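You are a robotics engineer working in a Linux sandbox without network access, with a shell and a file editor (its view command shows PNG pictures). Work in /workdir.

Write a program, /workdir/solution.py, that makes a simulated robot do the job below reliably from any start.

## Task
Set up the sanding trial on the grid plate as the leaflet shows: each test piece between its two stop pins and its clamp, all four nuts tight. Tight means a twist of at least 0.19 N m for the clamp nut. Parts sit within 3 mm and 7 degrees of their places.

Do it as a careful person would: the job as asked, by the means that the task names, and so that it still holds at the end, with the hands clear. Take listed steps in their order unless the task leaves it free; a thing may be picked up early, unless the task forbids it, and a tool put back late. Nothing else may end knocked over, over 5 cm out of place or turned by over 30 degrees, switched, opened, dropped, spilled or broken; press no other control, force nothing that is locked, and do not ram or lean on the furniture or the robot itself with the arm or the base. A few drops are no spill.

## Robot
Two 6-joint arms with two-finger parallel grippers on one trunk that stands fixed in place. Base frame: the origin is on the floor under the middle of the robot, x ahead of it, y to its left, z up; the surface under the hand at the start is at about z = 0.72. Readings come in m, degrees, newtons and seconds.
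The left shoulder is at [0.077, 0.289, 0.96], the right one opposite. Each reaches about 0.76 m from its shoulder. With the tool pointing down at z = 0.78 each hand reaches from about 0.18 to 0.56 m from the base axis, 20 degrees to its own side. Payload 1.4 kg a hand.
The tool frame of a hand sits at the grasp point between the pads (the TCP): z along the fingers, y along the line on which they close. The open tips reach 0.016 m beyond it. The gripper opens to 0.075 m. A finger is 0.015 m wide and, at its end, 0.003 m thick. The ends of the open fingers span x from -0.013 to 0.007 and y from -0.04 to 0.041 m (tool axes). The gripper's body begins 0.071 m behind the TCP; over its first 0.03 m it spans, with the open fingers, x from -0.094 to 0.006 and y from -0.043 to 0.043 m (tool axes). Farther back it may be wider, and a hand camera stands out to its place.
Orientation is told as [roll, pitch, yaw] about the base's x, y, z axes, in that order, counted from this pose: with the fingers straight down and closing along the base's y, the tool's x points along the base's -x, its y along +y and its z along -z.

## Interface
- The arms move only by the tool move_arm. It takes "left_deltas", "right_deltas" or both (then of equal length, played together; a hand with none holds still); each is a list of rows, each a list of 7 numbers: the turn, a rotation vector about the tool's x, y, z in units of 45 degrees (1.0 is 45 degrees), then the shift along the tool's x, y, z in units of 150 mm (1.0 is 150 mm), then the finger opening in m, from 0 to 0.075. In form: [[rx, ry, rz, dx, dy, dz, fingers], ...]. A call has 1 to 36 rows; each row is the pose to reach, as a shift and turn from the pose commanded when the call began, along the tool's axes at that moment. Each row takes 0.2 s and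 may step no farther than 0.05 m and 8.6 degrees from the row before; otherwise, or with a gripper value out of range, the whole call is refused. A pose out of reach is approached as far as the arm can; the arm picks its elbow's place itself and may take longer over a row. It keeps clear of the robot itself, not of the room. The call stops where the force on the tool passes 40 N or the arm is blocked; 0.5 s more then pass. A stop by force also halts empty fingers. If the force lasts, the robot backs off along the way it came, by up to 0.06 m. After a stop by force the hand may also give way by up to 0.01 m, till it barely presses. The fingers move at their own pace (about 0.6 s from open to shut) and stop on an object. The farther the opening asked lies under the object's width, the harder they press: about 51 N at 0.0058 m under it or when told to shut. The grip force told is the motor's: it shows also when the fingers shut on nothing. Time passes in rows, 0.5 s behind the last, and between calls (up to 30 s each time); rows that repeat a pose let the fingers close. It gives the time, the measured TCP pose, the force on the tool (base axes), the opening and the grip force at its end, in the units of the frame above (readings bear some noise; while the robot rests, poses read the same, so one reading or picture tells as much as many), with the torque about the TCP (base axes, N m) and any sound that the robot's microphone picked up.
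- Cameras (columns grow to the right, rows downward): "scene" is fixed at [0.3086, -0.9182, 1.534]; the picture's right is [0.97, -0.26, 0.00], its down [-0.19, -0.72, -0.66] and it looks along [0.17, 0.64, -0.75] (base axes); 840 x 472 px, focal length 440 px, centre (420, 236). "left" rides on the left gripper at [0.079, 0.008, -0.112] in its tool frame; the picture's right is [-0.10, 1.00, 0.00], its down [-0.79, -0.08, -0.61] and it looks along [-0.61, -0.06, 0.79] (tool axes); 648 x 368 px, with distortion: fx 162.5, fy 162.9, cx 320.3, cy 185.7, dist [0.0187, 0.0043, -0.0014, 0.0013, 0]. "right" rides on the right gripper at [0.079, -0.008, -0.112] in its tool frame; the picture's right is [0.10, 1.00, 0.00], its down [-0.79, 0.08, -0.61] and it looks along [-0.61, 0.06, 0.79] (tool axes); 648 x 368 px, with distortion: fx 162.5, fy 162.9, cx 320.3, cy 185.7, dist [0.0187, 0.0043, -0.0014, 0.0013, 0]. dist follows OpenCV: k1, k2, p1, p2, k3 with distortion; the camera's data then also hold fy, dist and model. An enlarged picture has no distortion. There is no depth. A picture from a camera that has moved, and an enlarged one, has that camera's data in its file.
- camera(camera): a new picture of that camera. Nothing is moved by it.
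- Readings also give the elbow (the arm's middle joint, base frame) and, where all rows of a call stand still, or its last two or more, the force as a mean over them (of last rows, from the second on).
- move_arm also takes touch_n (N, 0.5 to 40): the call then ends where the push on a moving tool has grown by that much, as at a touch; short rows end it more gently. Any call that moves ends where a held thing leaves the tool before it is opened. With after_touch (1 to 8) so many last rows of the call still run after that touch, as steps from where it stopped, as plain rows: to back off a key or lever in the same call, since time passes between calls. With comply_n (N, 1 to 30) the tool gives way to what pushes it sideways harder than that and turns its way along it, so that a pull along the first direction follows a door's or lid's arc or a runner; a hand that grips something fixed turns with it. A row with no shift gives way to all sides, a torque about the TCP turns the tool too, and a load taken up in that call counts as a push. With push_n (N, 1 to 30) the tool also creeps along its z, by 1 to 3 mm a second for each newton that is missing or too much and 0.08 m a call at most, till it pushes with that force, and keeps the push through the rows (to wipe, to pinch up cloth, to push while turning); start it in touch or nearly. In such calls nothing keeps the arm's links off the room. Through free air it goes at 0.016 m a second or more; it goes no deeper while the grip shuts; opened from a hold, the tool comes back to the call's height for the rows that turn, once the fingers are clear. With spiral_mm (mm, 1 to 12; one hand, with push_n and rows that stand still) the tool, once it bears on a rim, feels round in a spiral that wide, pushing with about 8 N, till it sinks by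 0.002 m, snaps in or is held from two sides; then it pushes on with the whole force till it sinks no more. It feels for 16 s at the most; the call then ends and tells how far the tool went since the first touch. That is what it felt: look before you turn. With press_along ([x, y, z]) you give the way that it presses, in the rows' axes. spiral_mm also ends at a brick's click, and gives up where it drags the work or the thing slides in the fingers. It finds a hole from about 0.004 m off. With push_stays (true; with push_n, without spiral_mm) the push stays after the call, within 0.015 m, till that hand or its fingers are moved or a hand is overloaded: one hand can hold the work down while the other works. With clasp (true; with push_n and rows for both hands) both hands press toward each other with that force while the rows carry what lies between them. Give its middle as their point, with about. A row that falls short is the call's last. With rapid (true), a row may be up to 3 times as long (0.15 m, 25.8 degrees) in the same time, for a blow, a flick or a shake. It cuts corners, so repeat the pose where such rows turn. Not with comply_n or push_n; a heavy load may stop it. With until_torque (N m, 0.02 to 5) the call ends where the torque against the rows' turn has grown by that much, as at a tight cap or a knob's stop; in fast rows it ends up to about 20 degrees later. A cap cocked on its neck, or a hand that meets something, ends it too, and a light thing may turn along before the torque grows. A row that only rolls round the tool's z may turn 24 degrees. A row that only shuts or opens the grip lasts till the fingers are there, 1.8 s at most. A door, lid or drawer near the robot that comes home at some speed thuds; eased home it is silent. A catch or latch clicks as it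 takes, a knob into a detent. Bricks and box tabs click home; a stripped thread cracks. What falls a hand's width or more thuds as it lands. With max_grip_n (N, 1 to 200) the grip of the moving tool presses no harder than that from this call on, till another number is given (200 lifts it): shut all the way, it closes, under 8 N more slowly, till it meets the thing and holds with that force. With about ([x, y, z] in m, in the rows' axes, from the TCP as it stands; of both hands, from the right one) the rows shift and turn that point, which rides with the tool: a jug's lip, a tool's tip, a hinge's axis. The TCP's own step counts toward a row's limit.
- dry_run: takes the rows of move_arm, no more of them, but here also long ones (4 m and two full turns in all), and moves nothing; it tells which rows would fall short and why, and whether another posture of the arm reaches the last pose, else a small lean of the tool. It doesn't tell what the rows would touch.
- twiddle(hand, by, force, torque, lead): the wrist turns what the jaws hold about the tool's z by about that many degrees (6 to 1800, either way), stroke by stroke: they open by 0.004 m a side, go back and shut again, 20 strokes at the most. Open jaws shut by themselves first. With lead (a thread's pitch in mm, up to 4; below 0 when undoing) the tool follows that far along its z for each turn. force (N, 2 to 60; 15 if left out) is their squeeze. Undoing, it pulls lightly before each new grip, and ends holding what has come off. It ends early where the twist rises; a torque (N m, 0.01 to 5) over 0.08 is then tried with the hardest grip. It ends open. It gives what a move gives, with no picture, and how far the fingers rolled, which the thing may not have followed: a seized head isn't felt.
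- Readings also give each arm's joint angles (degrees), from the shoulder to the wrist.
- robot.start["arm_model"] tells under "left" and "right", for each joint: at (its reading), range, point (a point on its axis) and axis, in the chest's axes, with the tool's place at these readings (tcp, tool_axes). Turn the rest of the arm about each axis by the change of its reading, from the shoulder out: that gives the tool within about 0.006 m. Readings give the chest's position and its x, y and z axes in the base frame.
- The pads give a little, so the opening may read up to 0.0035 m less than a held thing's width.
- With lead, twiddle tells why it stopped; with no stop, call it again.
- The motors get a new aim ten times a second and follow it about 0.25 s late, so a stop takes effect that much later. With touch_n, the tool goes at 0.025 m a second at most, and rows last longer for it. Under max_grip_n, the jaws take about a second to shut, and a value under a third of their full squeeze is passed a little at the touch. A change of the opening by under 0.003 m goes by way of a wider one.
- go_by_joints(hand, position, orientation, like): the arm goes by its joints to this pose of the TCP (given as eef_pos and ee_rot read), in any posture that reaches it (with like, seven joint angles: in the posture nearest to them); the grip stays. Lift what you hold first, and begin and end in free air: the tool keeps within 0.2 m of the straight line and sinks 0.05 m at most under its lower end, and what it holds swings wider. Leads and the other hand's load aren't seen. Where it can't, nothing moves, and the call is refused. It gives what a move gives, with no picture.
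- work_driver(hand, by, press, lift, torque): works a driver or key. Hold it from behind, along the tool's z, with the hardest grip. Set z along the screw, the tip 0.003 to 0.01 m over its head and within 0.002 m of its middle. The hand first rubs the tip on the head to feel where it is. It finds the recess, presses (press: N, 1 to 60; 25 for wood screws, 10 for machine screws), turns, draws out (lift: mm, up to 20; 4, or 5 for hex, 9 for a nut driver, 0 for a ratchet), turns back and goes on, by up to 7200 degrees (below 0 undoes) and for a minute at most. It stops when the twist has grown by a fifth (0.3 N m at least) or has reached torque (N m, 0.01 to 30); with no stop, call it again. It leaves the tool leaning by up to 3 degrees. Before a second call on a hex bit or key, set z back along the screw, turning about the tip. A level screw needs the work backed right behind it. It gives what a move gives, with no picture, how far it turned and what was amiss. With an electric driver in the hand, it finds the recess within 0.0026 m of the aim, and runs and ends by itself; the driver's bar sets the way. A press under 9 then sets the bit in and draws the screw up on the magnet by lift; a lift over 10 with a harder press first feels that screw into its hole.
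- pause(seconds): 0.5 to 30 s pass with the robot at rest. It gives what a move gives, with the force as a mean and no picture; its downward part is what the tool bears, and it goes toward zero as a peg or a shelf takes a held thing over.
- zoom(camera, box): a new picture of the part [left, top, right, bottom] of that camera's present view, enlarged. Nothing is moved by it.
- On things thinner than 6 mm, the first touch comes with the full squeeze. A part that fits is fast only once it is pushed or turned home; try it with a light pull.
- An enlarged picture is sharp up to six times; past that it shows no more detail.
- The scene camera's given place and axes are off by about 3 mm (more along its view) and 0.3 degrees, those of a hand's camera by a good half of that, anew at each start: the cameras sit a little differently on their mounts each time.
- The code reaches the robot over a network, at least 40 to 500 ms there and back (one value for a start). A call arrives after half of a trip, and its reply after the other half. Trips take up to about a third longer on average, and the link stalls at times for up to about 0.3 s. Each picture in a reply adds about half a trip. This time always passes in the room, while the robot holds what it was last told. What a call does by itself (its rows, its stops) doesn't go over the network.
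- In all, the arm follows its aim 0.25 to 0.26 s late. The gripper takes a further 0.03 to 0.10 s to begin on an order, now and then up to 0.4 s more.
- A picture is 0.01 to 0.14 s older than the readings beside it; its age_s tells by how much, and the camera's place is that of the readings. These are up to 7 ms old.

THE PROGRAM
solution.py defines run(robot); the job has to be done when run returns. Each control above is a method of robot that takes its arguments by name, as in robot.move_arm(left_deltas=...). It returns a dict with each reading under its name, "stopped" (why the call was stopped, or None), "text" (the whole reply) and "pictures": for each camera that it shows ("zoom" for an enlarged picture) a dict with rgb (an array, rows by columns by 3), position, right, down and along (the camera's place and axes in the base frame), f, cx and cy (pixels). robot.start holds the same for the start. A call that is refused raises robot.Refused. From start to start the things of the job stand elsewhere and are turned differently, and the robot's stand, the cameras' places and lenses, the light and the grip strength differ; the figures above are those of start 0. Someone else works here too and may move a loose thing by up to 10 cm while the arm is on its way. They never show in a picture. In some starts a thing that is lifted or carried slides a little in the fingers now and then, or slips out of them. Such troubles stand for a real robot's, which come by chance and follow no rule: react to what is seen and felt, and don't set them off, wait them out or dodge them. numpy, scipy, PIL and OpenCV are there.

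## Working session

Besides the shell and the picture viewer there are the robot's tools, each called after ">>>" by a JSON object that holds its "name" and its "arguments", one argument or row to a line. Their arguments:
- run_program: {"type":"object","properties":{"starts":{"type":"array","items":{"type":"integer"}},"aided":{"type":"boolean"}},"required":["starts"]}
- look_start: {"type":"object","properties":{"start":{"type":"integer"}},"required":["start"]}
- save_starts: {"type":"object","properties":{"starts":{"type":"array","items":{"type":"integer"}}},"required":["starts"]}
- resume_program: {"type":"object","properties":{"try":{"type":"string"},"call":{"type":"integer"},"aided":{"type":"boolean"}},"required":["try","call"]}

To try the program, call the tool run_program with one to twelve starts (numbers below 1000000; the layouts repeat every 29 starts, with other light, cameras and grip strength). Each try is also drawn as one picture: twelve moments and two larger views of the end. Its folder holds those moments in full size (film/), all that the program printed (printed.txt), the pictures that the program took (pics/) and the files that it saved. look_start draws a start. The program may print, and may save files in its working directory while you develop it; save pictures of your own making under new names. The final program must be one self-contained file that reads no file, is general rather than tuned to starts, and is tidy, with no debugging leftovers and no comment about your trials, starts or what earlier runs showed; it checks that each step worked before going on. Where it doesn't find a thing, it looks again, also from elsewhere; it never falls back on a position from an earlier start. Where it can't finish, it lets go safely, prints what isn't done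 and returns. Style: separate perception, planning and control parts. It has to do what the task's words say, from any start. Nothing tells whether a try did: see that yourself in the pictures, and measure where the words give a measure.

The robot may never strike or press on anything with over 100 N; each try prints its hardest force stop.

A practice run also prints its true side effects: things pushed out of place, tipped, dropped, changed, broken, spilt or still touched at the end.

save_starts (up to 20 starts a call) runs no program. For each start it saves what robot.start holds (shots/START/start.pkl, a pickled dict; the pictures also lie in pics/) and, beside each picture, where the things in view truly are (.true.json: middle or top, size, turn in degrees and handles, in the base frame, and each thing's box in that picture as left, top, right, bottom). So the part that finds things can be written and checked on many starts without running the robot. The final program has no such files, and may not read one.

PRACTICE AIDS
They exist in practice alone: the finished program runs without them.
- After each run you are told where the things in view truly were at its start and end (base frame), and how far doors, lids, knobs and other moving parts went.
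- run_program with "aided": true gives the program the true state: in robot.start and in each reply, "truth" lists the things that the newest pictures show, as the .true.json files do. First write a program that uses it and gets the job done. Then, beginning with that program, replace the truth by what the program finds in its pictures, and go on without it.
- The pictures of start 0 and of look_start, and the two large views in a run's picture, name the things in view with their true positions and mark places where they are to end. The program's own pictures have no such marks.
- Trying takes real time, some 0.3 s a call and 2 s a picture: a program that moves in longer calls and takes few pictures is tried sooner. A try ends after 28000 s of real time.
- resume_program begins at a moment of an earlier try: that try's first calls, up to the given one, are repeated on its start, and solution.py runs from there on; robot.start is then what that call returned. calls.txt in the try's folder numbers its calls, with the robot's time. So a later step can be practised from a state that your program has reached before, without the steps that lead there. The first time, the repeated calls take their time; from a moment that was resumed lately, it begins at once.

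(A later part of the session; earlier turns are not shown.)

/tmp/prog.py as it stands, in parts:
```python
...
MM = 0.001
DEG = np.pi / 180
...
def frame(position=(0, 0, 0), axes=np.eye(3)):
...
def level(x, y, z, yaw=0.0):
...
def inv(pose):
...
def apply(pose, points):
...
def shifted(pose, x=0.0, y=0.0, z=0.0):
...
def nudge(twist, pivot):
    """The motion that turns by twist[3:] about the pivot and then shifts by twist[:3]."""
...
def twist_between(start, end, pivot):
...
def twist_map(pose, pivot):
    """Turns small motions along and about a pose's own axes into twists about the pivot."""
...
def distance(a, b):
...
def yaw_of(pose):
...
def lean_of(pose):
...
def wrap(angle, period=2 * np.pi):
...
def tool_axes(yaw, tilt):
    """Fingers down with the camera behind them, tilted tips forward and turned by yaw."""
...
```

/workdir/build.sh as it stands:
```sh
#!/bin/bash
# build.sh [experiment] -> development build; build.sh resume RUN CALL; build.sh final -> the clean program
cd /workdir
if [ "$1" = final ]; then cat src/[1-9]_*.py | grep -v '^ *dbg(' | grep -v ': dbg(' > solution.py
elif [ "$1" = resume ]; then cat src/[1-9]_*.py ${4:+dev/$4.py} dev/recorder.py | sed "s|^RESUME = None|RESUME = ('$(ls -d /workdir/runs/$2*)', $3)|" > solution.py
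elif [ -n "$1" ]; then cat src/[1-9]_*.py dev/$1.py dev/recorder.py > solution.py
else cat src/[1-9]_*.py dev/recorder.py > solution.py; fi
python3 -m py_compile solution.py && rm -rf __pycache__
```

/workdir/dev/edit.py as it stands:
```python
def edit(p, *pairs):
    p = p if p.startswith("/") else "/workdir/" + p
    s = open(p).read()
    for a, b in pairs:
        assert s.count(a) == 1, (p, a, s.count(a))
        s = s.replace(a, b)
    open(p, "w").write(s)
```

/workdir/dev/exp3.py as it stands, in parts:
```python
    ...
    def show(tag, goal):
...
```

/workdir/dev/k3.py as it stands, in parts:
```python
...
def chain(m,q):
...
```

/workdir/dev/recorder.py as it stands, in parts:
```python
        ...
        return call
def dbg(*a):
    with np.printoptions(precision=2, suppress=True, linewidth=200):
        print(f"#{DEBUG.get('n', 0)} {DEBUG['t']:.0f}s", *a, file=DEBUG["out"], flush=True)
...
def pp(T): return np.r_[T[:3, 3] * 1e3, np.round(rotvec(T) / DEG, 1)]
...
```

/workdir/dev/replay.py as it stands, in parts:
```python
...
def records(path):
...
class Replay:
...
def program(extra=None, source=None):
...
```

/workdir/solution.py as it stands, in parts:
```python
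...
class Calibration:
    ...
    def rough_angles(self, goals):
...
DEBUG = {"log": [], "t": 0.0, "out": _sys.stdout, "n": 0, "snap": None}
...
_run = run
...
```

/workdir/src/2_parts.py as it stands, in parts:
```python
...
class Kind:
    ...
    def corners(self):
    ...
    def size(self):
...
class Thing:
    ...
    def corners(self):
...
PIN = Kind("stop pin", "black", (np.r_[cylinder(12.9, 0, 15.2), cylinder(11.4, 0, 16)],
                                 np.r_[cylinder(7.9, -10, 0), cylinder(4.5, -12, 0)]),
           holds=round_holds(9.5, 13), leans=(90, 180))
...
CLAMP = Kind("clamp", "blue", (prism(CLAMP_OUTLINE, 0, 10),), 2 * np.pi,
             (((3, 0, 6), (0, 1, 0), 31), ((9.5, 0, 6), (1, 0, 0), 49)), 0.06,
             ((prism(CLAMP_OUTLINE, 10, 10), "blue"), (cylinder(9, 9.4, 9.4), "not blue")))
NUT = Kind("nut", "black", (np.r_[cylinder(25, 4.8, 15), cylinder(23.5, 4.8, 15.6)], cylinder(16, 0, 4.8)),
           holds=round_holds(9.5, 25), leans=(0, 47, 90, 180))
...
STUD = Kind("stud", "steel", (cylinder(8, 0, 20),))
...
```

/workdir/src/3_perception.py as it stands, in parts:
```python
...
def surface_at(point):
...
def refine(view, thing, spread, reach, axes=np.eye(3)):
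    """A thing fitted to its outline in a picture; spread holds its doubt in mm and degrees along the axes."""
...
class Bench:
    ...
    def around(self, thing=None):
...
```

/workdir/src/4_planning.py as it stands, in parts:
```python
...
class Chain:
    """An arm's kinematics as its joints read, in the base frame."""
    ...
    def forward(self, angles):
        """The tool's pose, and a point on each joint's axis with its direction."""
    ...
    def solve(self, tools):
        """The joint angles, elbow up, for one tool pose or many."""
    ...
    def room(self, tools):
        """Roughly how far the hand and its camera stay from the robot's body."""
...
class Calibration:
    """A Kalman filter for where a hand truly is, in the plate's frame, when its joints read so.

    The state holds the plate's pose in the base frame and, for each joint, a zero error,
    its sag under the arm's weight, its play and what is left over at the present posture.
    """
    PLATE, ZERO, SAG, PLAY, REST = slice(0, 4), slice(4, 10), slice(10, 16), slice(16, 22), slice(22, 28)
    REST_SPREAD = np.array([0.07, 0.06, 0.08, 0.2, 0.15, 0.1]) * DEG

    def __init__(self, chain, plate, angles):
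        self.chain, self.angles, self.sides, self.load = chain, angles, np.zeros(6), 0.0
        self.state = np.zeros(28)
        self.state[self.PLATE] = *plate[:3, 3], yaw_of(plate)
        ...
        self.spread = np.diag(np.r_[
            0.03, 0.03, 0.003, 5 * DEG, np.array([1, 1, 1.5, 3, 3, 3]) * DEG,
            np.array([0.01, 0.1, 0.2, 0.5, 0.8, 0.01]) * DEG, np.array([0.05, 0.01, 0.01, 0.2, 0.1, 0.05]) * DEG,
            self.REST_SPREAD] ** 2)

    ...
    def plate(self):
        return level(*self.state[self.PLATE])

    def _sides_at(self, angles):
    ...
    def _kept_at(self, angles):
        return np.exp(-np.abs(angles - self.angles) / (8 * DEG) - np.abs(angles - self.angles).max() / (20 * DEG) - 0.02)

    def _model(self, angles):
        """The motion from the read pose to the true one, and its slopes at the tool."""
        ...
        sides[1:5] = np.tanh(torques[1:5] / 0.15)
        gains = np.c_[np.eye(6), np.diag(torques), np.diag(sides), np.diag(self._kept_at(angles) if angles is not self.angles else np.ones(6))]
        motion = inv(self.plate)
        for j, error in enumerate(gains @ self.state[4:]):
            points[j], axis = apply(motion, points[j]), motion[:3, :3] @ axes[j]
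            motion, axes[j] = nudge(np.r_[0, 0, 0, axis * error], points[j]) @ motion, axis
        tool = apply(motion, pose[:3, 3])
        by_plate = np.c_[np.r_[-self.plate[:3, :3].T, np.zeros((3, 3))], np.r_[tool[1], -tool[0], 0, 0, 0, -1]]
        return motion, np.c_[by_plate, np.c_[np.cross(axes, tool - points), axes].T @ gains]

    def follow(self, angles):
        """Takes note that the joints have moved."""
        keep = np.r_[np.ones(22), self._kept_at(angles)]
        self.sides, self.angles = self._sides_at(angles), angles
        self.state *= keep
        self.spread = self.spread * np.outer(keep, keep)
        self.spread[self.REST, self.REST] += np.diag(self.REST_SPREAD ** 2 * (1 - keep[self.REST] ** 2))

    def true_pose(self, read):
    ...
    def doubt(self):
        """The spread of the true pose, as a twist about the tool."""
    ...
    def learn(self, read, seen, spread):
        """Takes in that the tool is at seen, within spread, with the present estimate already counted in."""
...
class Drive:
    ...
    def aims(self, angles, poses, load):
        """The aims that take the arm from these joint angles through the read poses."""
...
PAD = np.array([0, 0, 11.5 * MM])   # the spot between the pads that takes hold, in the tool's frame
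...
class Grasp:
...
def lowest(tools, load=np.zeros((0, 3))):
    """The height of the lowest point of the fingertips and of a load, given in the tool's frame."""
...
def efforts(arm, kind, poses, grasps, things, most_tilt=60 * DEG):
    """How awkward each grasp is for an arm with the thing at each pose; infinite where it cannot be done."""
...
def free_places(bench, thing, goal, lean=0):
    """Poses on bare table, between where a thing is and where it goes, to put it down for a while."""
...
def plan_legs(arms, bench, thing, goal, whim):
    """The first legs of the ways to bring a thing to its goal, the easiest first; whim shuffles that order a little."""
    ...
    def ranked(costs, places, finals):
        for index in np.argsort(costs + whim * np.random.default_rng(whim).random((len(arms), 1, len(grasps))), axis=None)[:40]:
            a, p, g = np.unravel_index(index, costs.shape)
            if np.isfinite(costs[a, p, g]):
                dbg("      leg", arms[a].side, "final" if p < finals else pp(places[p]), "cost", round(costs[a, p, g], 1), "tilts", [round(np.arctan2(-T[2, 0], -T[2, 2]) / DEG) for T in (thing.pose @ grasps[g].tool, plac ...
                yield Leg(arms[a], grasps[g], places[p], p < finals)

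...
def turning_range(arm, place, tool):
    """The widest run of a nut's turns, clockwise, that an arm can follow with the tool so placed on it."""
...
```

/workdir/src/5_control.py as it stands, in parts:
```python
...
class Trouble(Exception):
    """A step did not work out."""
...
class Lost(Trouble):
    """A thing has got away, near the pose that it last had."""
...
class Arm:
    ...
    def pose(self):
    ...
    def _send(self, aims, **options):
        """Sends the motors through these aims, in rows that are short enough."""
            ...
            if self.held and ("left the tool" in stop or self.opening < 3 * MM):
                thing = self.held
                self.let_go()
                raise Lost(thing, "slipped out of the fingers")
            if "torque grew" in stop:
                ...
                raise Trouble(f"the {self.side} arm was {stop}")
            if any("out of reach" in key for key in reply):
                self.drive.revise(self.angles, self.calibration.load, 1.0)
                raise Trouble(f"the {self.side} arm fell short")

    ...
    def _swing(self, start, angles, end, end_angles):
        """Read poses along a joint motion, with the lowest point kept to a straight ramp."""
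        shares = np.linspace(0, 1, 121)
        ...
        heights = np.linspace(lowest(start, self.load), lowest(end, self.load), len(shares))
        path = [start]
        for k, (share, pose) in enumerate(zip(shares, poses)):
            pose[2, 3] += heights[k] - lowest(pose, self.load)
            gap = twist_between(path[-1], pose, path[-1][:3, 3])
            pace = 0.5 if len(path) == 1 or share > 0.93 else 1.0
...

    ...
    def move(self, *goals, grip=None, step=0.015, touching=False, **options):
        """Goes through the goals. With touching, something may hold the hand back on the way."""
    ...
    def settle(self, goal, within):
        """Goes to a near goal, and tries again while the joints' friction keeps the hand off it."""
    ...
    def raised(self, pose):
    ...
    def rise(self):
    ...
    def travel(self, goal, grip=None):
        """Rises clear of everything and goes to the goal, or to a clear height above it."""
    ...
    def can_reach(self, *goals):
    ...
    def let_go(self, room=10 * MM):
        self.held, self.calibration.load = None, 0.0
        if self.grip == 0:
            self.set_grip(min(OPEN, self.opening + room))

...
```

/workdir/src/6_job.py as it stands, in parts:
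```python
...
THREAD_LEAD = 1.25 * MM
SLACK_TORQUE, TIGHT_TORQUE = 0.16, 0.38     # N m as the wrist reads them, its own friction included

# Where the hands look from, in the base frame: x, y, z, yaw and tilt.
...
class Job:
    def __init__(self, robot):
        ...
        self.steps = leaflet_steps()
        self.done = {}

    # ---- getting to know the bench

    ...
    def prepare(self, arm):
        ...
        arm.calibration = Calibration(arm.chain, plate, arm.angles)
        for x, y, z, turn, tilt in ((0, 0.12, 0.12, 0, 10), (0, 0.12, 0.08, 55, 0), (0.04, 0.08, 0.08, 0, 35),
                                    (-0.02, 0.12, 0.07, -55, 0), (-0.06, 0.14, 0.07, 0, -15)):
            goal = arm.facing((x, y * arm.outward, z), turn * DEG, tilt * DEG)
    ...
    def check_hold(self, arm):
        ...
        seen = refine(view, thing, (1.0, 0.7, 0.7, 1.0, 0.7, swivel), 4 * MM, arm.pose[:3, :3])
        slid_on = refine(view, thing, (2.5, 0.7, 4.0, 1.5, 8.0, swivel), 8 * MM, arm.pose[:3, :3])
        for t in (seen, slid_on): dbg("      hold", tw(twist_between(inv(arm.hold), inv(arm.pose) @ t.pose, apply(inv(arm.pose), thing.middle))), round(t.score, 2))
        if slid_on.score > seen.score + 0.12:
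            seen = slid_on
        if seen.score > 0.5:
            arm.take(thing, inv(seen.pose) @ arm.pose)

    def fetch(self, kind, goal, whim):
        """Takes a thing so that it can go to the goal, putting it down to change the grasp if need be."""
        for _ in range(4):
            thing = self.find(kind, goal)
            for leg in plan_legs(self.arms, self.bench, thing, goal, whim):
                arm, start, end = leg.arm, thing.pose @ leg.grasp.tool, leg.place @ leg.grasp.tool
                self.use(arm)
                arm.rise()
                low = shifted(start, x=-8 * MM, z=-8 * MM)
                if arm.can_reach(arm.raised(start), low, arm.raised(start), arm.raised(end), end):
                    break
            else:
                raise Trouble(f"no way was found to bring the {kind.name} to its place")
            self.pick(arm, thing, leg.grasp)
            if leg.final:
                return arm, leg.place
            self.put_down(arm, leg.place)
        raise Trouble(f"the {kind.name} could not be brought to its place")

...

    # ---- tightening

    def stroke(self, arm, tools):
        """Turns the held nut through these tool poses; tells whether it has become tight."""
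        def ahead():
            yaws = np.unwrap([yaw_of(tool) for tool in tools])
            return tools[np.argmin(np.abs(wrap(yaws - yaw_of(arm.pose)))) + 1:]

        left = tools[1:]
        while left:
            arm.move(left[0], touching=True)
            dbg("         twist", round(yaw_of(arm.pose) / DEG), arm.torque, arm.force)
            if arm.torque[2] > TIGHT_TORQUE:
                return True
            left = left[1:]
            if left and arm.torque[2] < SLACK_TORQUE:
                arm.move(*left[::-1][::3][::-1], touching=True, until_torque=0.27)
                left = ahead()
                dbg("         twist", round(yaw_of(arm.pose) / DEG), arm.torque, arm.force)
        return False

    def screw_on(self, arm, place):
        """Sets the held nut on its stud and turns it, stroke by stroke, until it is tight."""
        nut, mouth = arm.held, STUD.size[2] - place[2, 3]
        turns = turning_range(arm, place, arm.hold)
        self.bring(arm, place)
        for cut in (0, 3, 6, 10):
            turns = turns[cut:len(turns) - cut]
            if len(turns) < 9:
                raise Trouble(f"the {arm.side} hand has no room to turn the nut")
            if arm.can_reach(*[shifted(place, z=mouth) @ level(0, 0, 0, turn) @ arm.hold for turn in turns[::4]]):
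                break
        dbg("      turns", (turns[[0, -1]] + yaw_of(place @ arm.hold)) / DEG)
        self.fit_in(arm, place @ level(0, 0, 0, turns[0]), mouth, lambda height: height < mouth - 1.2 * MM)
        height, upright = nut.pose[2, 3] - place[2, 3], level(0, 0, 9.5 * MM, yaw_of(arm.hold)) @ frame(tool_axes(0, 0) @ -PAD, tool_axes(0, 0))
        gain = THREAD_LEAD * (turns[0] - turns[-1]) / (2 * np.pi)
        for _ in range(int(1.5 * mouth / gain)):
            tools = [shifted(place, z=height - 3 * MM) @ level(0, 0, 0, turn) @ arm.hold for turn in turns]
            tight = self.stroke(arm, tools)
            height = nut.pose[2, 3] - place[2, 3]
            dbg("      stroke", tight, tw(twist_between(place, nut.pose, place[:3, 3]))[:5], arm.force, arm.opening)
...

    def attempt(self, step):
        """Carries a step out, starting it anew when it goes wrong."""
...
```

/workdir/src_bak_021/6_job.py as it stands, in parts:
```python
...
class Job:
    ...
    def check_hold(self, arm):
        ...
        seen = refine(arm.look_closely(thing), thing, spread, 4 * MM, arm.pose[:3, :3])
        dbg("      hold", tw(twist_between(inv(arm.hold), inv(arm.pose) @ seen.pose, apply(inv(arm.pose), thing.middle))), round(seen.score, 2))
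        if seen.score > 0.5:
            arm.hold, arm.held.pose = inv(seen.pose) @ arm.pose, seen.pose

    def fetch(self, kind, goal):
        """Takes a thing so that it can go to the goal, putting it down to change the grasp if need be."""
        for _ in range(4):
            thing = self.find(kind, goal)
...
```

```bash
cd /workdir && cat > dev/tune.py <<'EOF'
import sys; sys.path.insert(0,'/workdir/dev')
from replay import *
from scipy.optimize import minimize
m = program(); DEG=m.DEG; MM=1e-3
np.set_printoptions(precision=2,suppress=True,linewidth=200)
def load(n): return pickle.load(open(f"/workdir/dev/ev_{n}.pkl","rb"))
runs=[]
for names in [a.split("+") for a in sys.argv[1:]]:
    parts=[load(n) for n in names]; runs.append((parts[0][0],[e for p in parts for e in p[1]]))
seqs=[]
for start,ev in runs:
    for side in ("left","right"):
        ch=m.Chain(start["arm_model"][side], m.frame(start["chest position"], np.array(start["chest axes"]).T))
        E=[e for e in ev if e[1]==side]; i0=max(i for i,e in enumerate(E) if e[0]=="fix" and e[3] and (i==0 or not any(x[0]=="fix" and not x[3] for x in E[:i])))
        i0=min(i for i,e in enumerate(E) if e[0]=="fix"); plate=E[i0][4]; E=E[i0-1:]
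        ref=None
        for it in range(2):
            c=m.Calibration(ch,plate,E[0][2]); x0=c.state.copy(); P0=c.spread.copy(); seq=[]
            for e in E:
                if e[0]=="follow":
                    seq.append(("f",np.abs(e[2]-c.angles))); c.follow(e[2]); c.load=e[3]; continue
                _,_,n,first,_,read,seen,R,edges,spots,ncl,tw=e
                if spots<5 and not (edges>.5 and m.surface_at(seen[:3,3])==0): continue
                if it==0:
                    P=c.doubt(); c.learn(read, m.nudge(P@np.linalg.solve(P+R,m.twist_between(c.true_pose(read),seen,seen[:3,3])),seen[:3,3])@c.true_pose(read), P-P@np.linalg.solve(P+R,P))
                else:
                    c.state=ref.copy(); mo,H=c._model(c.angles); pred=mo@read; y=m.twist_between(pred,seen,pred[:3,3])+H@(ref-x0)
                    J=H[:,4:10]; q=c.angles-np.array([0,.5,1.5,1.2,1.57,0])
                    X=dict(tool=m.twist_map(pred,pred[:3,3]), scale=J*q, sin=np.c_[J*np.sin(c.angles),J*np.cos(c.angles)])
                    _,pts,ax=ch.forward(c.angles); pts=m.apply(mo,pts); ax=ax@mo[:3,:3].T
                    links=[(pts[k+1]-pts[k])/np.linalg.norm(pts[k+1]-pts[k]) for k in (1,2,3)]+[ax[1],ax[4],np.cross(ax[4],ax[5])]
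                    X["link"]=np.r_[np.array(links).T,np.zeros((3,6))]
                    X["twist"]=np.array([np.r_[np.cross(l,pred[:3,3]-p),l] for l,p in zip([np.cross(ax[0],ax[1]),links[0],links[1],links[2],ax[4]*0+np.cross(ax[4],ax[5])],pts[1:6])]).T
                    X["base"]=np.array([np.r_[np.cross(l,pred[:3,3]-pts[0]),l] for l in np.eye(3)[:2]]).T
                    seq.append(("m",H,y,R,X,n,c.angles.copy(),spots))
            ref=c.state.copy(); ref[22:28]=0
        seqs.append((side,P0,seq))
def kf(p,verbose=False):
    nll=0;errs=[]
    for side,P0,seq in seqs:
        X0=[s for s in seq if s[0]=="m"][0][4]
        sd=np.concatenate([np.broadcast_to(p[k],X0[k].shape[1]) for k in X0])
        P=np.zeros((28+len(sd),)*2); P[:28,:28]=P0; P[22:28,22:28]=np.diag(p["rest"]**2); P[16:22,16:22]=np.diag(p["play"]**2); P[28:,28:]=np.diag(sd**2); x=np.zeros(len(P)); k=0; keep=np.ones(len(P))
        for s in seq:
            if s[0]=="f":
                keep[22:28]*=np.exp(-s[1]/p["own"]-s[1].max()/p["any"]-p["floor"]); continue
            x*=keep; P=P*np.outer(keep,keep); P[22:28,22:28]+=np.diag(p["rest"]**2*(1-keep[22:28]**2)); keep[:]=1
            H=np.c_[s[1],np.concatenate(list(s[4].values()),1)]; S=H@P@H.T+s[3]*p["R"]; v=s[2]-H@x; Si=np.linalg.inv(S); d=v@Si@v; k+=1
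            if k>3: nll+=0.5*np.linalg.slogdet(S)[1]+7*np.log1p(d/8); errs.append(np.r_[v[:3]*1e3,d,np.sqrt(np.diag(H@P@H.T))[:3]*1e3,s[5],s[7]])
            K=P@H.T@Si; x=x+K@v; P=P-K@H@P
        if verbose: print(side,len(seq),"tool",m.tw(x[28:34]),"play",x[16:22]/DEG)
    errs=np.array(errs)
    if verbose: print("rms",np.sqrt((errs[:,:3]**2).mean(0)),"median d",np.median(errs[:,3]),"d>30",(errs[:,3]>30).mean()); print(errs[np.argsort(-np.linalg.norm(errs[:,:3],axis=1))[:6]])
    return nll/len(errs)
base=dict(rest=np.array([0.07,0.06,0.08,0.2,0.15,0.1])*DEG,play=np.array([0.05,0.01,0.01,0.2,0.1,0.05])*DEG,own=8*DEG,any=20*DEG,floor=.02,R=1.,tool=1e-9,scale=1e-9,sin=1e-9,link=1e-9,twist=1e-9,base=1e-9)
if __name__=="__main__":
    print(kf(base,True))
    for k,v in dict(tool=np.r_[[1.5e-3]*3,[.4*DEG]*3],scale=.004,sin=.3*DEG,link=1e-3,twist=.3*DEG,base=.3*DEG).items(): print(k,round(kf({**base,k:v}),3))
EOF
python3 dev/tune.py 022_start7+025 022_start3 022_start12
```

```text
left 174 tool [ 0.  0.  0.  0. -0. -0.] play [ 0.01 -0.   -0.   -0.03  0.03 -0.01]
right 753 tool [ 0. -0. -0. -0. -0.  0.] play [ 0.01 -0.    0.    0.27  0.23 -0.02]
left 30 tool [ 0. -0. -0.  0. -0.  0.] play [ 0.02 -0.   -0.    0.02 -0.   -0.06]
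right 291 tool [ 0. -0. -0. -0. -0.  0.] play [-0.   -0.    0.    0.18 -0.07 -0.02]
left 37 tool [ 0.  0.  0.  0. -0. -0.] play [-0.02  0.   -0.    0.06  0.08 -0.02]
right 230 tool [ 0. -0. -0. -0. -0.  0.] play [ 0.   -0.    0.    0.17  0.15 -0.01]
rms [0.64 0.93 1.27] median d 7.1620654486962785 d>30 0.059670781893004114
[[   2.32   -3.03   -4.57   46.58    1.28    1.      1.35   60.     10.  ]
 [   2.47    5.      1.77   81.74    0.93    0.73    0.61  615.     13.  ]
 [   4.82    2.84    1.27  107.53    0.88    0.85    0.42 1161.      7.  ]
 [   2.71   -2.76   -3.9    53.04    0.78    0.99    0.55  775.      1.  ]
 [   1.61    3.79   -3.17   55.71    0.75    1.03    0.46 1156.      5.  ]
 [   3.34    3.32    1.83   54.68    0.98    0.72    0.44 1029.      8.  ]]
-34.551729665576936
tool -36.235
scale -34.707
sin -34.757
link -34.943
twist -34.928
base -36.224
```

```bash
cd /workdir && cat > /tmp/t.py <<'EOF'
import sys; sys.argv=["x","022_start7+025","022_start3","022_start12"]; sys.path.insert(0,'/workdir/dev')
from tune import *
b={**base,"tool":np.r_[[1.5e-3]*3,[.4*DEG]*3],"base":.3*DEG}
print(kf(b))
for k,v in dict(scale=.004,sin=.3*DEG,link=1e-3,twist=.3*DEG).items(): print(k,round(kf({**b,k:v}),3))
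def mk(z):
    e=np.exp(z); return {**b,"rest":b["rest"]*e[:6],"own":b["own"]*e[6],"any":b["any"]*e[7],"floor":.02*e[8],"R":e[9],"tool":b["tool"]*np.repeat(e[10:12],3),"base":b["base"]*e[12]}
r=minimize(lambda z:kf(mk(z))+.002*z@z,np.zeros(13),method="L-BFGS-B",options=dict(maxiter=14,eps=1e-3))
p=mk(r.x); print(r.fun,"rest",p["rest"]/DEG,p["own"]/DEG,p["any"]/DEG,p["floor"],p["R"],m.tw(p["tool"]),p["base"]/DEG); kf(p,True)
for k,v in dict(scale=.004,sin=.3*DEG,link=1e-3,twist=.3*DEG).items(): print(k,round(kf({**p,k:v}),3))
EOF
python3 /tmp/t.py
```

```text
-37.6262515566846
scale -37.662
sin -37.652
link -37.64
twist -37.64
-38.91865942671224 rest [0.06 0.04 0.02 0.05 0.06 0.06] 1.8064320571371597 38.40887242565728 0.07331114547963388 0.24662598984003953 [1.33 1.33 1.33 0.76 0.76 0.76] 0.8734621335551995
left 174 tool [ 0.28 -0.06  3.06  0.29 -0.58 -0.02] play [ 0.01  0.   -0.    0.    0.03 -0.02]
right 753 tool [ 0.54  0.07  0.74 -0.26 -0.79 -0.12] play [ 0.01  0.    0.    0.12  0.06 -0.02]
left 30 tool [ 0.49 -0.37  0.09  0.47 -0.57  0.05] play [ 0.01 -0.   -0.    0.04  0.04 -0.05]
right 291 tool [ 0.7  -0.52  1.37 -0.26 -0.74 -0.04] play [ 0.    0.    0.    0.12  0.06 -0.01]
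left 37 tool [ 0.56 -0.36  1.79  0.38 -0.92  0.06] play [-0.    0.   -0.    0.06  0.05 -0.05]
right 230 tool [ 0.9  -0.31  1.57 -0.18 -0.47 -0.2 ] play [ 0.01 -0.    0.    0.16  0.09 -0.02]
rms [0.41 0.43 0.52] median d 5.826039034141068 d>30 0.0205761316872428
[[  0.82   0.78   2.59   8.32   0.56   0.62   1.13  40.     6.  ]
 [ -0.15  -2.21  -1.66   5.56   0.69   0.93   1.12  32.    33.  ]
 [ -0.93  -2.46   0.05  17.12   0.77   1.11   1.32  38.    43.  ]
 [  1.09  -0.11  -2.2   18.31   0.38   0.54   0.62  44.    24.  ]
 [ -0.35  -0.9    2.2    8.61   0.47   0.38   0.43 400.    11.  ]
 [  0.39   0.28   2.34   2.99   0.53   0.62   1.1   40.     6.  ]]
scale -39.109
sin -39.144
link -39.034
twist -39.007
```

```bash
cd /workdir && cp -r src src_bak_027 && cat > /tmp/e.py <<'EOF'
import sys; sys.path.insert(0,'/workdir/dev')
from edit import edit
edit('src/4_planning.py',
('''    The state holds the plate's pose in the base frame and, for each joint, a zero error,
    its sag under the arm's weight, its play and what is left over at the present posture.
    """
    PLATE, ZERO, SAG, PLAY, REST = slice(0, 4), slice(4, 10), slice(10, 16), slice(16, 22), slice(22, 28)
    REST_SPREAD = np.array([0.07, 0.06, 0.08, 0.2, 0.15, 0.1]) * DEG
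''','''    The state holds the plate's place in the base frame, the tilt of the robot's stand, the
    tool's offset on the wrist and, for each joint, a zero error, its sag under the arm's
    weight, its play and what is left over at the present posture.
    """
    PLATE, TILT, TOOL, ZERO, SAG, PLAY, REST = np.split(np.arange(36), [4, 6, 12, 18, 24, 30])
    REST_SPREAD = np.array([0.07, 0.05, 0.04, 0.1, 0.08, 0.07]) * DEG
'''),
('self.state = np.zeros(28)','self.state = np.zeros(36)'),
('''            0.03, 0.03, 0.003, 5 * DEG, np.array([1, 1, 1.5, 3, 3, 3]) * DEG,
''','''            0.03, 0.03, 0.003, 5 * DEG, [0.8 * DEG] * 2, [1.5 * MM] * 3, [0.7 * DEG] * 3,
            np.array([1, 1, 1.5, 3, 3, 3]) * DEG,
'''),
('''        return level(*self.state[self.PLATE])
''','''        return nudge(np.r_[0, 0, 0, -self.state[self.TILT], 0], self.chain.shoulder) @ level(*self.state[self.PLATE])
'''),
('''        return np.exp(-np.abs(angles - self.angles) / (8 * DEG) - np.abs(angles - self.angles).max() / (20 * DEG) - 0.02)
''','''        turns = np.abs(angles - self.angles)
        return np.exp(-turns / (3 * DEG) - turns.max() / (30 * DEG) - 0.05)
'''),
('''        gains = np.c_[np.eye(6), np.diag(torques), np.diag(sides), np.diag(self._kept_at(angles) if angles is not self.angles else np.ones(6))]
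        motion = inv(self.plate)
        for j, error in enumerate(gains @ self.state[4:]):
            points[j], axis = apply(motion, points[j]), motion[:3, :3] @ axes[j]
            motion, axes[j] = nudge(np.r_[0, 0, 0, axis * error], points[j]) @ motion, axis
        tool = apply(motion, pose[:3, 3])
        by_plate = np.c_[np.r_[-self.plate[:3, :3].T, np.zeros((3, 3))], np.r_[tool[1], -tool[0], 0, 0, 0, -1]]
        return motion, np.c_[by_plate, np.c_[np.cross(axes, tool - points), axes].T @ gains]
''','''        kept = np.ones(6) if angles is self.angles else self._kept_at(angles)
        gains = np.c_[np.eye(6), np.diag(torques), np.diag(sides), np.diag(kept)]
        motion = base = inv(self.plate)
        for j, error in enumerate(gains @ self.state[self.ZERO[0]:]):
            points[j], axis = apply(motion, points[j]), motion[:3, :3] @ axes[j]
            motion, axes[j] = nudge(np.r_[0, 0, 0, axis * error], points[j]) @ motion, axis
        tool = motion @ pose @ nudge(self.state[self.TOOL], np.zeros(3))
        tip = tool[:3, 3]
        by_base = twist_map(base @ frame(self.chain.shoulder), tip)
        slopes = np.c_[-by_base[:, :3], -twist_map(np.eye(4), tip)[:, 5], by_base[:, 3:5], twist_map(tool, tip),
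                       np.c_[np.cross(axes, tip - points), axes].T @ gains]
        return tool @ inv(pose), slopes
'''),
('''        keep = np.r_[np.ones(22), self._kept_at(angles)]
''','''        keep = np.r_[np.ones(self.REST[0]), self._kept_at(angles)]
'''),
('''        self.spread[self.REST, self.REST] += np.diag(self.REST_SPREAD ** 2 * (1 - keep[self.REST] ** 2))
''','''        self.spread[self.REST, self.REST] += self.REST_SPREAD ** 2 * (1 - keep[self.REST] ** 2)
'''))
EOF
python3 /tmp/e.py && cat > dev/evcheck.py <<'EOF'
import sys; sys.path.insert(0,'/workdir/dev')
from replay import *
m = program(); np.set_printoptions(precision=2,suppress=True,linewidth=200)
for names in [a.split("+") for a in sys.argv[1:]]:
    parts=[pickle.load(open(f"/workdir/dev/ev_{n}.pkl","rb")) for n in names]; start,ev=parts[0][0],[e for p in parts for e in p[1]]
    for side in ("left","right"):
        ch=m.Chain(start["arm_model"][side], m.frame(start["chest position"], np.array(start["chest axes"]).T))
        E=[e for e in ev if e[1]==side]; i0=min(i for i,e in enumerate(E) if e[0]=="fix"); c=m.Calibration(ch,E[i0][4],E[i0-1][2]); errs=[]
        for e in E[i0:]:
            if e[0]=="follow": c.follow(e[2]); c.load=e[3]; continue
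            _,_,n,first,_,read,seen,R,edges,spots,ncl,tw=e
            if spots<5 and not (edges>.5 and m.surface_at(seen[:3,3])==0): continue
            P=c.doubt(); v=m.twist_between(c.true_pose(read),seen,seen[:3,3]); errs.append(v[:3]*1e3)
            c.learn(read, m.nudge(P@np.linalg.solve(P+R,v),seen[:3,3])@c.true_pose(read), P-P@np.linalg.solve(P+R,P))
        print(names,side,len(errs),np.sqrt(np.mean(np.square(errs[3:]),0)),"tilt",c.state[c.TILT]/m.DEG,"tool",m.tw(c.state[c.TOOL]))
EOF
python3 dev/evcheck.py 022_start7+025 022_start3 022_start12
```

```text
['022_start7', '025'] left 57 [0.56 0.48 0.52] tilt [-0.   -0.92] tool [ 0.38 -0.07  3.11  0.33 -0.6  -0.01]
['022_start7', '025'] right 259 [0.4  0.38 0.48] tilt [-0.06 -1.34] tool [ 0.62  0.12  0.94 -0.24 -0.76 -0.03]
['022_start3'] left 11 [0.74 0.83 0.61] tilt [ 0.07 -0.32] tool [ 0.47  0.06  0.26  0.42 -0.54 -0.03]
['022_start3'] right 91 [0.29 0.53 0.6 ] tilt [ 0.04 -1.19] tool [ 0.72 -0.49  1.44 -0.3  -0.76 -0.03]
['022_start12'] left 12 [0.48 0.56 0.53] tilt [ 0.05 -0.72] tool [ 0.53 -0.33  1.51  0.4  -0.87 -0.07]
['022_start12'] right 74 [0.37 0.3  0.58] tilt [ 0.05 -1.18] tool [ 0.9  -0.28  1.5  -0.2  -0.47 -0.12]
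```

```bash
cd /workdir && cat > /tmp/t.py <<'EOF'
import sys; sys.path.insert(0,'/workdir/dev')
from show import *
folder = glob.glob("/workdir/runs/025*")[0]
m = program(source=folder + "/solution.py"); m.DEBUG["out"] = open("/tmp/show.txt", "w")
np.set_printoptions(precision=1,suppress=True,linewidth=200)
rf=m.Calibration.reading_for
def rf2(self,goal):
    r=rf(self,goal)
    if r is None:
        print(m.DEBUG["n"],"rough",self.rough_angles(goal)/m.DEG,"now",self.angles/m.DEG,"exact",self.chain.solve(m.inv(self._model(self.angles)[0])@goal)/m.DEG,"zero",self.state[4:10]/m.DEG,file=sys.stderr); print((self.chain.limits/m.DEG).T,file=sys.stderr)
    return r
m.Calibration.reading_for=rf2
with contextlib.redirect_stdout(io.StringIO()):
    try: m._run(Replay(folder, m.DEBUG, stop=1018))
    except (End, m.Trouble) as e: pass
EOF
python3 /tmp/t.py 2>&1 | tail -4; awk -F'[# ]' '$2>=1005 && $2<=1018' runs/025_start7/dbg.txt | sed 's/  */ /g' | cut -c1-160
```

```text
1017 rough [ 50.4  31.9 108.   51.6 104.5 119.8] now [ 39.7  26.9 116.3  39.7  89.2 107.6] exact [ 50.5  31.5 107.   50.9 103.5 119.6] zero [ 0.5 -0.4 -0.9 -3.4  0.4  0.2]
[[-148.  -88.   20.  -88.    2. -118.]
 [ 173.  118.  160.   88.  178.  118.]]
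#1005 972s move miss [-0.31 2.27 -1.41 0.21 0.23 0.43] way 18 [-4.2 4.9 3.1]
#1005 972s settle [ 0.35 -2.18 1.47 -0.2 -0.24 -0.4 ] [-4.2 4.9 3.1]
#1006 973s move miss [ 0.49 -1.24 -0.62 -0.22 -0.09 -0.07] way 3 [-0.8 1.2 -0.3]
#1006 973s settle [-0.5 1.24 0.56 0.22 0.09 0.07] [-0.8 1.2 -0.3]
#1007 973s spot [-0.31 -0.23 0.72 -0.01 0.01 -0. ] 0.77 z -15.7
#1008 974s closed 0.0236 [ 1.1 -0.8 0. ]
#1009 974s hold [ 0.19 -0.28 -0.24 -0.01 -0.2 0.55] 0.75
#1009 974s hold [-14.48 -1.57 17.04 -2.24 17.81 0.24] 0.77
#1010 978s move miss [ 0.95 -0.37 -0.12 0.13 0.07 -0.34] way 56 [-0.7 -0.2 -2.4]
#1010 978s lifted 0.0236 [-0.7 -0.2 -2.4]
#1011 982s move miss [-0.42 1.53 0.81 -0.04 -0.37 0.31] way 63 [ 0.3 0.1 -0.1]
#1012 982s plate [-0.14 -2.01 1.01 -0.58 0.08 -0. ] sd [0.18 0.16 0.29] 0.98 21
#1013 982s hold [-0.13 0.09 0.07 -0.68 -0.54 -0.11] 0.8
#1013 982s hold [ 0.49 0.28 -0.62 -0.54 -5.81 0.18] 0.5
#1014 982s turns [ 68.33 -161.67]
#1015 985s move miss [ 0.03 -0.17 -0.79 0.15 0.28 -0.01] way 3 [ 2. -1.2 -0.8]
#1016 985s plate [-0.25 -2.76 1.36 -0.64 -0.03 -0.22] sd [0.18 0.16 0.28] 1.0 9
#1017 985s hold [ 0.01 -0.05 0.02 0.26 -0.11 0.2 ] 0.65
#1017 985s hold [-10.86 -1.13 12.58 -0.71 16.85 0.59] 0.8
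#1017 985s !! the left hand cannot reach [-0.085 0.13 0.058]
#1017 985s STEP nut A
#1018 987s move miss [ 0.24 0.42 -0.02 -0.29 -0.09 0.17] way 17 [-0.4 0.3 -2.6]
```

```bash
cd /workdir && cat > /tmp/e.py <<'EOF'
import sys; sys.path.insert(0,'/workdir/dev')
from edit import edit
edit('src/5_control.py',
('''            if any("out of reach" in key for key in reply):
''','''            short = [str(reply[key]).split("(")[0].replace(",", " ").split() for key in reply if "out of reach" in key]
            if short and str(len(rows)) in short[0]:
'''),
('''                thing = self.held
                self.let_go()
                raise Lost''','''                thing, self.held = self.held, None
                self.let_go()
                raise Lost'''),
('''        self.held, self.calibration.load = None, 0.0
        if self.grip == 0:
''','''        """Stops pushing and carrying first, so that the arm does not spring away as the fingers open."""
        self.calibration.load = 0.0
        if self.held:
            self.held, self.drive.sides = None, np.zeros(6)
            self._send(self.drive.aims(self.angles, [self.read] * 2, 0.0))
        if self.grip == 0:
'''))
edit('src/4_planning.py',
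('axis=None)[:40]','axis=None)[:150]'),
('''                dbg("      leg", arms[a].side, "final" if p < finals else pp(places[p]), "cost", round(costs[a, p, g], 1), "tilts", [round(np.arctan2(-T[2, 0], -T[2, 2]) / DEG) for T in (thing.pose @ grasps[g].tool, places[p] @ grasps[g].tool)], "yaws", round(yaw_of(thing.pose @ grasps[g].tool) / DEG), round(yaw_of(places[p] @ grasps[g].tool) / DEG), "width", round(grasps[g].width / MM))
''','''                dbg(quiet=("      leg", arms[a].side, "final" if p < finals else pp(places[p]), "cost", round(costs[a, p, g], 1), "tilts", [round(np.arctan2(-T[2, 0], -T[2, 2]) / DEG) for T in (thing.pose @ grasps[g].tool, places[p] @ grasps[g].tool)], "yaws", round(yaw_of(thing.pose @ grasps[g].tool) / DEG), round(yaw_of(places[p] @ grasps[g].tool) / DEG), "width", round(grasps[g].width / MM)))
'''))
edit('dev/recorder.py',
('''def dbg(*a):
''','''def dbg(*a, quiet=None):
    if quiet: DEBUG["quiet"] = quiet; return
'''))
s=open('src/6_job.py').read()
a=s.index("    # ---- tightening"); b=s.index("    def attempt(self")
s=s[:a]+'''    # ---- tightening

    def turns_for(self, arm, place, hold):
        """The turns of a nut, clockwise, that make the longest stroke which the arm can follow."""
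        turns = turning_range(arm, place, hold)
        for cut in (0, 2, 3, 4, 5):
            turns = turns[cut:len(turns) - cut]
            tools = [shifted(place, z=5 * MM) @ level(0, 0, 0, turn) @ hold for turn in turns[::3]]
            if len(turns) > 9 and arm.can_reach(arm.raised(tools[0]), *tools):
                dbg("      turns", (turns[[0, -1]] + yaw_of(place @ hold)) / DEG)
                return turns
        raise Trouble(f"the {arm.side} hand has no room to turn the nut")

    def stroke(self, arm, tools, twists):
        """Turns the held nut through these tool poses; tells whether it has become tight.

        The twists read so far are mostly those of the nut running free, so they tell the wrist's own friction.
        """
        def twist():
            twists.append(arm.torque[2])
            dbg("         twist", round(yaw_of(arm.pose) / DEG), arm.torque, arm.force)
            return twists[-1] - np.median(twists[:12])

        yaws = np.array([yaw_of(tool) for tool in tools])
        ahead = tools[1:]
        while ahead:
            arm.move(ahead.pop(0), touching=True)
            felt = twist()
            if felt > TIGHT_TORQUE:
                return True
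            if ahead and felt < SLACK_TORQUE:
                arm.move(*ahead[::-1][::3][::-1], touching=True, until_torque=0.27)
                ahead = tools[max(np.argmin(np.abs(wrap(yaws - yaw_of(arm.pose)))), len(tools) - len(ahead)) + 1:]
                twist()
        return False

    def set_on_stud(self, arm, place):
        """Sets the held nut on its stud and gives it a first turn."""
        mouth = STUD.size[2] - place[2, 3]
        turns = self.turns_for(arm, place, arm.hold)
        self.fit_in(arm, place @ level(0, 0, 0, turns[0]), mouth, lambda height: height < mouth - 1.2 * MM)
        low = shifted(place, z=arm.held.pose[2, 3] - place[2, 3] - 3 * MM)
        self.started.append(Thing(NUT, place))
        try:
            self.stroke(arm, [low @ level(0, 0, 0, turn) @ arm.hold for turn in turns], [])
        finally:
            arm.let_go(14 * MM)

    def tighten(self, place):
        """Turns the nut that is on a stud, stroke by stroke, until it is down and tight."""
        arm = max(self.arms, key=lambda arm: len(turning_range(arm, place, NUT_HOLD)) + 8 * (not arm.parked))
        self.use(arm)
        turns = self.turns_for(arm, place, NUT_HOLD)
        nut, height, twists = self.started[0], 6 * MM, []

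        def tools(height):
            return [shifted(place, z=height) @ level(0, 0, 0, turn) @ NUT_HOLD for turn in turns]

        arm.travel(tools(height)[0], grip=NUT.size[0] + 14 * MM)
        for _ in range(int(16 * MM / THREAD_LEAD * 2 * np.pi / (turns[0] - turns[-1]))):
            seen = self.measure(arm, NUT, place, height)
            if seen.score < 0.45:
                self.started.clear()
                raise Lost(seen, "has come off its stud")
            height = seen.pose[2, 3] - place[2, 3]
            arm.settle(tools(height)[0], 1.2 * MM)
            arm.set_grip(0)
            arm.take(nut, NUT_HOLD)
            try:
                tight = self.stroke(arm, tools(height - 2.5 * MM), twists)
                height = nut.pose[2, 3] - place[2, 3]
                dbg("      stroke", tight, tw(twist_between(place, nut.pose, place[:3, 3]))[:5], arm.force, arm.opening)
            finally:
                arm.let_go(14 * MM)
            if tight and height < 2 * MM:
                return arm
            height = max(height, 0)
            arm.move(*tools(height + 3 * MM)[::3][::-1])
        raise Trouble("the nut does not get tight")

    # ---- the steps

    def carry_out(self, step, whim):
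        if not self.started:
            arm, place = self.fetch(step.kind, step.place, whim)
            if step.kind is PIN:
                self.slide_home(arm, place, -PIN.corners[:, 2].min())
            elif step.kind is CLAMP:
                self.slide_home(arm, place, STUD.size[2])
            elif step.kind is NUT:
                self.set_on_stud(arm, place)
            else:
                self.lay_against_pins(arm, place)
        if step.kind is NUT:
            arm, place = self.tighten(step.place), step.place
            self.started.clear()
        arm.let_go()
        arm.rise()
        self.accept(self.measure(arm, step.kind, place), step)

    def free_hands(self):
        """Puts down on the table whatever a hand still holds, and lifts the hands clear."""
        for arm in self.arms:
            arm.rise()
            if arm.held:
                thing = arm.held
                places = free_places(self.bench, thing, thing.pose, round(lean_of(thing.pose) / DEG) * (not thing.upright))
                costs = efforts(arm, thing.kind, places, [Grasp(arm.hold, arm.opening)], self.bench.around())[:, 0]
                ranked = [places[k] for k in np.argsort(costs + [3 * distance(place, thing.pose) for place in places])]
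                self.put_down(arm, next((place for place in ranked[:40] if arm.can_reach(
                    arm.raised(place @ arm.hold), shifted(place, x=-8 * MM, z=-8 * MM) @ arm.hold)), ranked[0]))

'''+s[b:]
open('src/6_job.py','w').write(s)
edit('src/6_job.py',
('''SLACK_TORQUE, TIGHT_TORQUE = 0.16, 0.38     # N m as the wrist reads them, its own friction included
''','''SLACK_TORQUE, TIGHT_TORQUE = 0.1, 0.33      # N m beyond what the wrist reads while a nut runs free
NUT_HOLD = frame(tool_axes(0, 0) @ -PAD + (0, 0, 9.5 * MM), tool_axes(0, 0))
'''),
('''        self.done = {}
''','''        self.done = {}
        self.started = []       # the nut that is on a stud but not yet tight
'''),
('''        slid_on = refine(view, thing, (2.5, 0.7, 4.0, 1.5, 8.0, swivel), 8 * MM, arm.pose[:3, :3])
        for t in (seen, slid_on): dbg("      hold", tw(twist_between(inv(arm.hold), inv(arm.pose) @ t.pose, apply(inv(arm.pose), thing.middle))), round(t.score, 2))
        if slid_on.score > seen.score + 0.12:
            seen = slid_on
''','''        dbg("      hold", tw(twist_between(inv(arm.hold), inv(arm.pose) @ seen.pose, apply(inv(arm.pose), thing.middle))), round(seen.score, 2))
        if seen.score < 0.6:
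            slid_on = refine(view, thing, (2.5, 0.7, 4.0, 1.5, 8.0, swivel), 8 * MM, arm.pose[:3, :3])
            dbg("      hold2", tw(twist_between(inv(arm.hold), inv(arm.pose) @ slid_on.pose, apply(inv(arm.pose), thing.middle))), round(slid_on.score, 2))
            if slid_on.score > seen.score + 0.15 and np.linalg.norm(slid_on.middle - thing.middle) < 10 * MM:
                seen = slid_on
'''),
('''    def fetch(self, kind, goal, whim):
''','''    def choose_leg(self, thing, goal, whim):
        """The easiest first leg on a thing's way to the goal that the robot says it can make."""
        blocked = []
        for leg in plan_legs(self.arms, self.bench, thing, goal, whim):
            arm, start, end = leg.arm, thing.pose @ leg.grasp.tool, leg.place @ leg.grasp.tool
            if any(arm is other and np.allclose(pose, tool, atol=0.02) for other, pose in blocked for tool in (start, end)):
                continue
            self.use(arm)
            arm.rise()
            dbg(*DEBUG["quiet"])
            if not arm.can_reach(arm.raised(start), shifted(start, x=-8 * MM, z=-8 * MM)):
                blocked.append((arm, start))
            elif not arm.can_reach(arm.raised(start), arm.raised(end), shifted(end, x=-8 * MM, z=-8 * MM)):
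                blocked.append((arm, end))
            else:
                return leg
        raise Trouble(f"no way was found to bring the {thing.kind.name} to its place")

    def fetch(self, kind, goal, whim):
'''),
('''            for leg in plan_legs(self.arms, self.bench, thing, goal, whim):
                arm, start, end = leg.arm, thing.pose @ leg.grasp.tool, leg.place @ leg.grasp.tool
                self.use(arm)
                arm.rise()
                low = shifted(start, x=-8 * MM, z=-8 * MM)
                if arm.can_reach(arm.raised(start), low, arm.raised(start), arm.raised(end), end):
                    break
            else:
                raise Trouble(f"no way was found to bring the {kind.name} to its place")
            self.pick(arm, thing, leg.grasp)
            if leg.final:
                return arm, leg.place
            self.put_down(arm, leg.place)
''','''            leg = self.choose_leg(thing, goal, whim)
            self.pick(leg.arm, thing, leg.grasp)
            if leg.final:
                return leg.arm, leg.place
            self.put_down(leg.arm, leg.place)
'''),
('''((0, 0.12, 0.12, 0, 10), (0, 0.12, 0.08, 55, 0), (0.04, 0.08, 0.08, 0, 35),
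                                    (-0.02, 0.12, 0.07, -55, 0), (-0.06, 0.14, 0.07, 0, -15)):''',
'''((0, 0.12, 0.12, 0, 10), (0.02, 0.1, 0.08, 85, 0), (0.04, 0.08, 0.08, 0, 35),
                                    (0.02, 0.1, 0.07, -85, 0), (-0.03, 0.13, 0.07, 0, -15)):'''))
EOF
python3 /tmp/e.py && grep -n "out of reach" -r runs/025_start7/dbg.txt | head -1 | cut -c1-60; python3 - <<'EOF'
import sys; sys.path.insert(0,'/workdir/dev')
from replay import *
for r in records("/workdir/runs/025_start7/calls.pkl"):
    if isinstance(r,tuple) and isinstance(r[2],dict) and any("out of reach" in k for k in r[2]):
        print({k:v for k,v in r[2].items() if "out of reach" in k}, len(r[1]["right_deltas"])); break
EOF
./build.sh
```

```text
1369:#1284 1240s         >> move_arm ["right hand out of rea
{'right hand out of reach, approached as far as the arm can': "row 1 (row 1: the arm would meet the robot's body; short by 0.007 m and 0.0 degrees)"} 5
```

```bash
cd /workdir && cat > /tmp/e.py <<'EOF'
import sys; sys.path.insert(0,'/workdir/dev')
from edit import edit
edit('src/5_control.py',
('''            short = [str(reply[key]).split("(")[0].replace(",", " ").split() for key in reply if "out of reach" in key]
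            if short and str(len(rows)) in short[0]:
''','''            if any("out of reach" in key for key in reply):
'''),
('''        """Read poses along a joint motion, with the lowest point kept to a straight ramp."""''',
'''        """Read poses along a joint motion, kept off the robot's body and with the lowest point on a straight ramp."""'''),
('''        path = [start]
        for k, (share, pose) in enumerate(zip(shares, poses)):
            pose[2, 3] += heights[k] - lowest(pose, self.load)
''','''        rooms = np.minimum(self.chain.room(start) + 0.15 * shares, self.chain.room(end) + 0.15 * (1 - shares))
        path = [start]
        for k, (share, pose) in enumerate(zip(shares, poses)):
            pose[2, 3] += heights[k] - lowest(pose, self.load)
            pose[0, 3] += 1.3 * max(0, min(rooms[k], 30 * MM) - self.chain.room(pose))
'''))
EOF
python3 /tmp/e.py && ./build.sh
```

```text
(no output)
```

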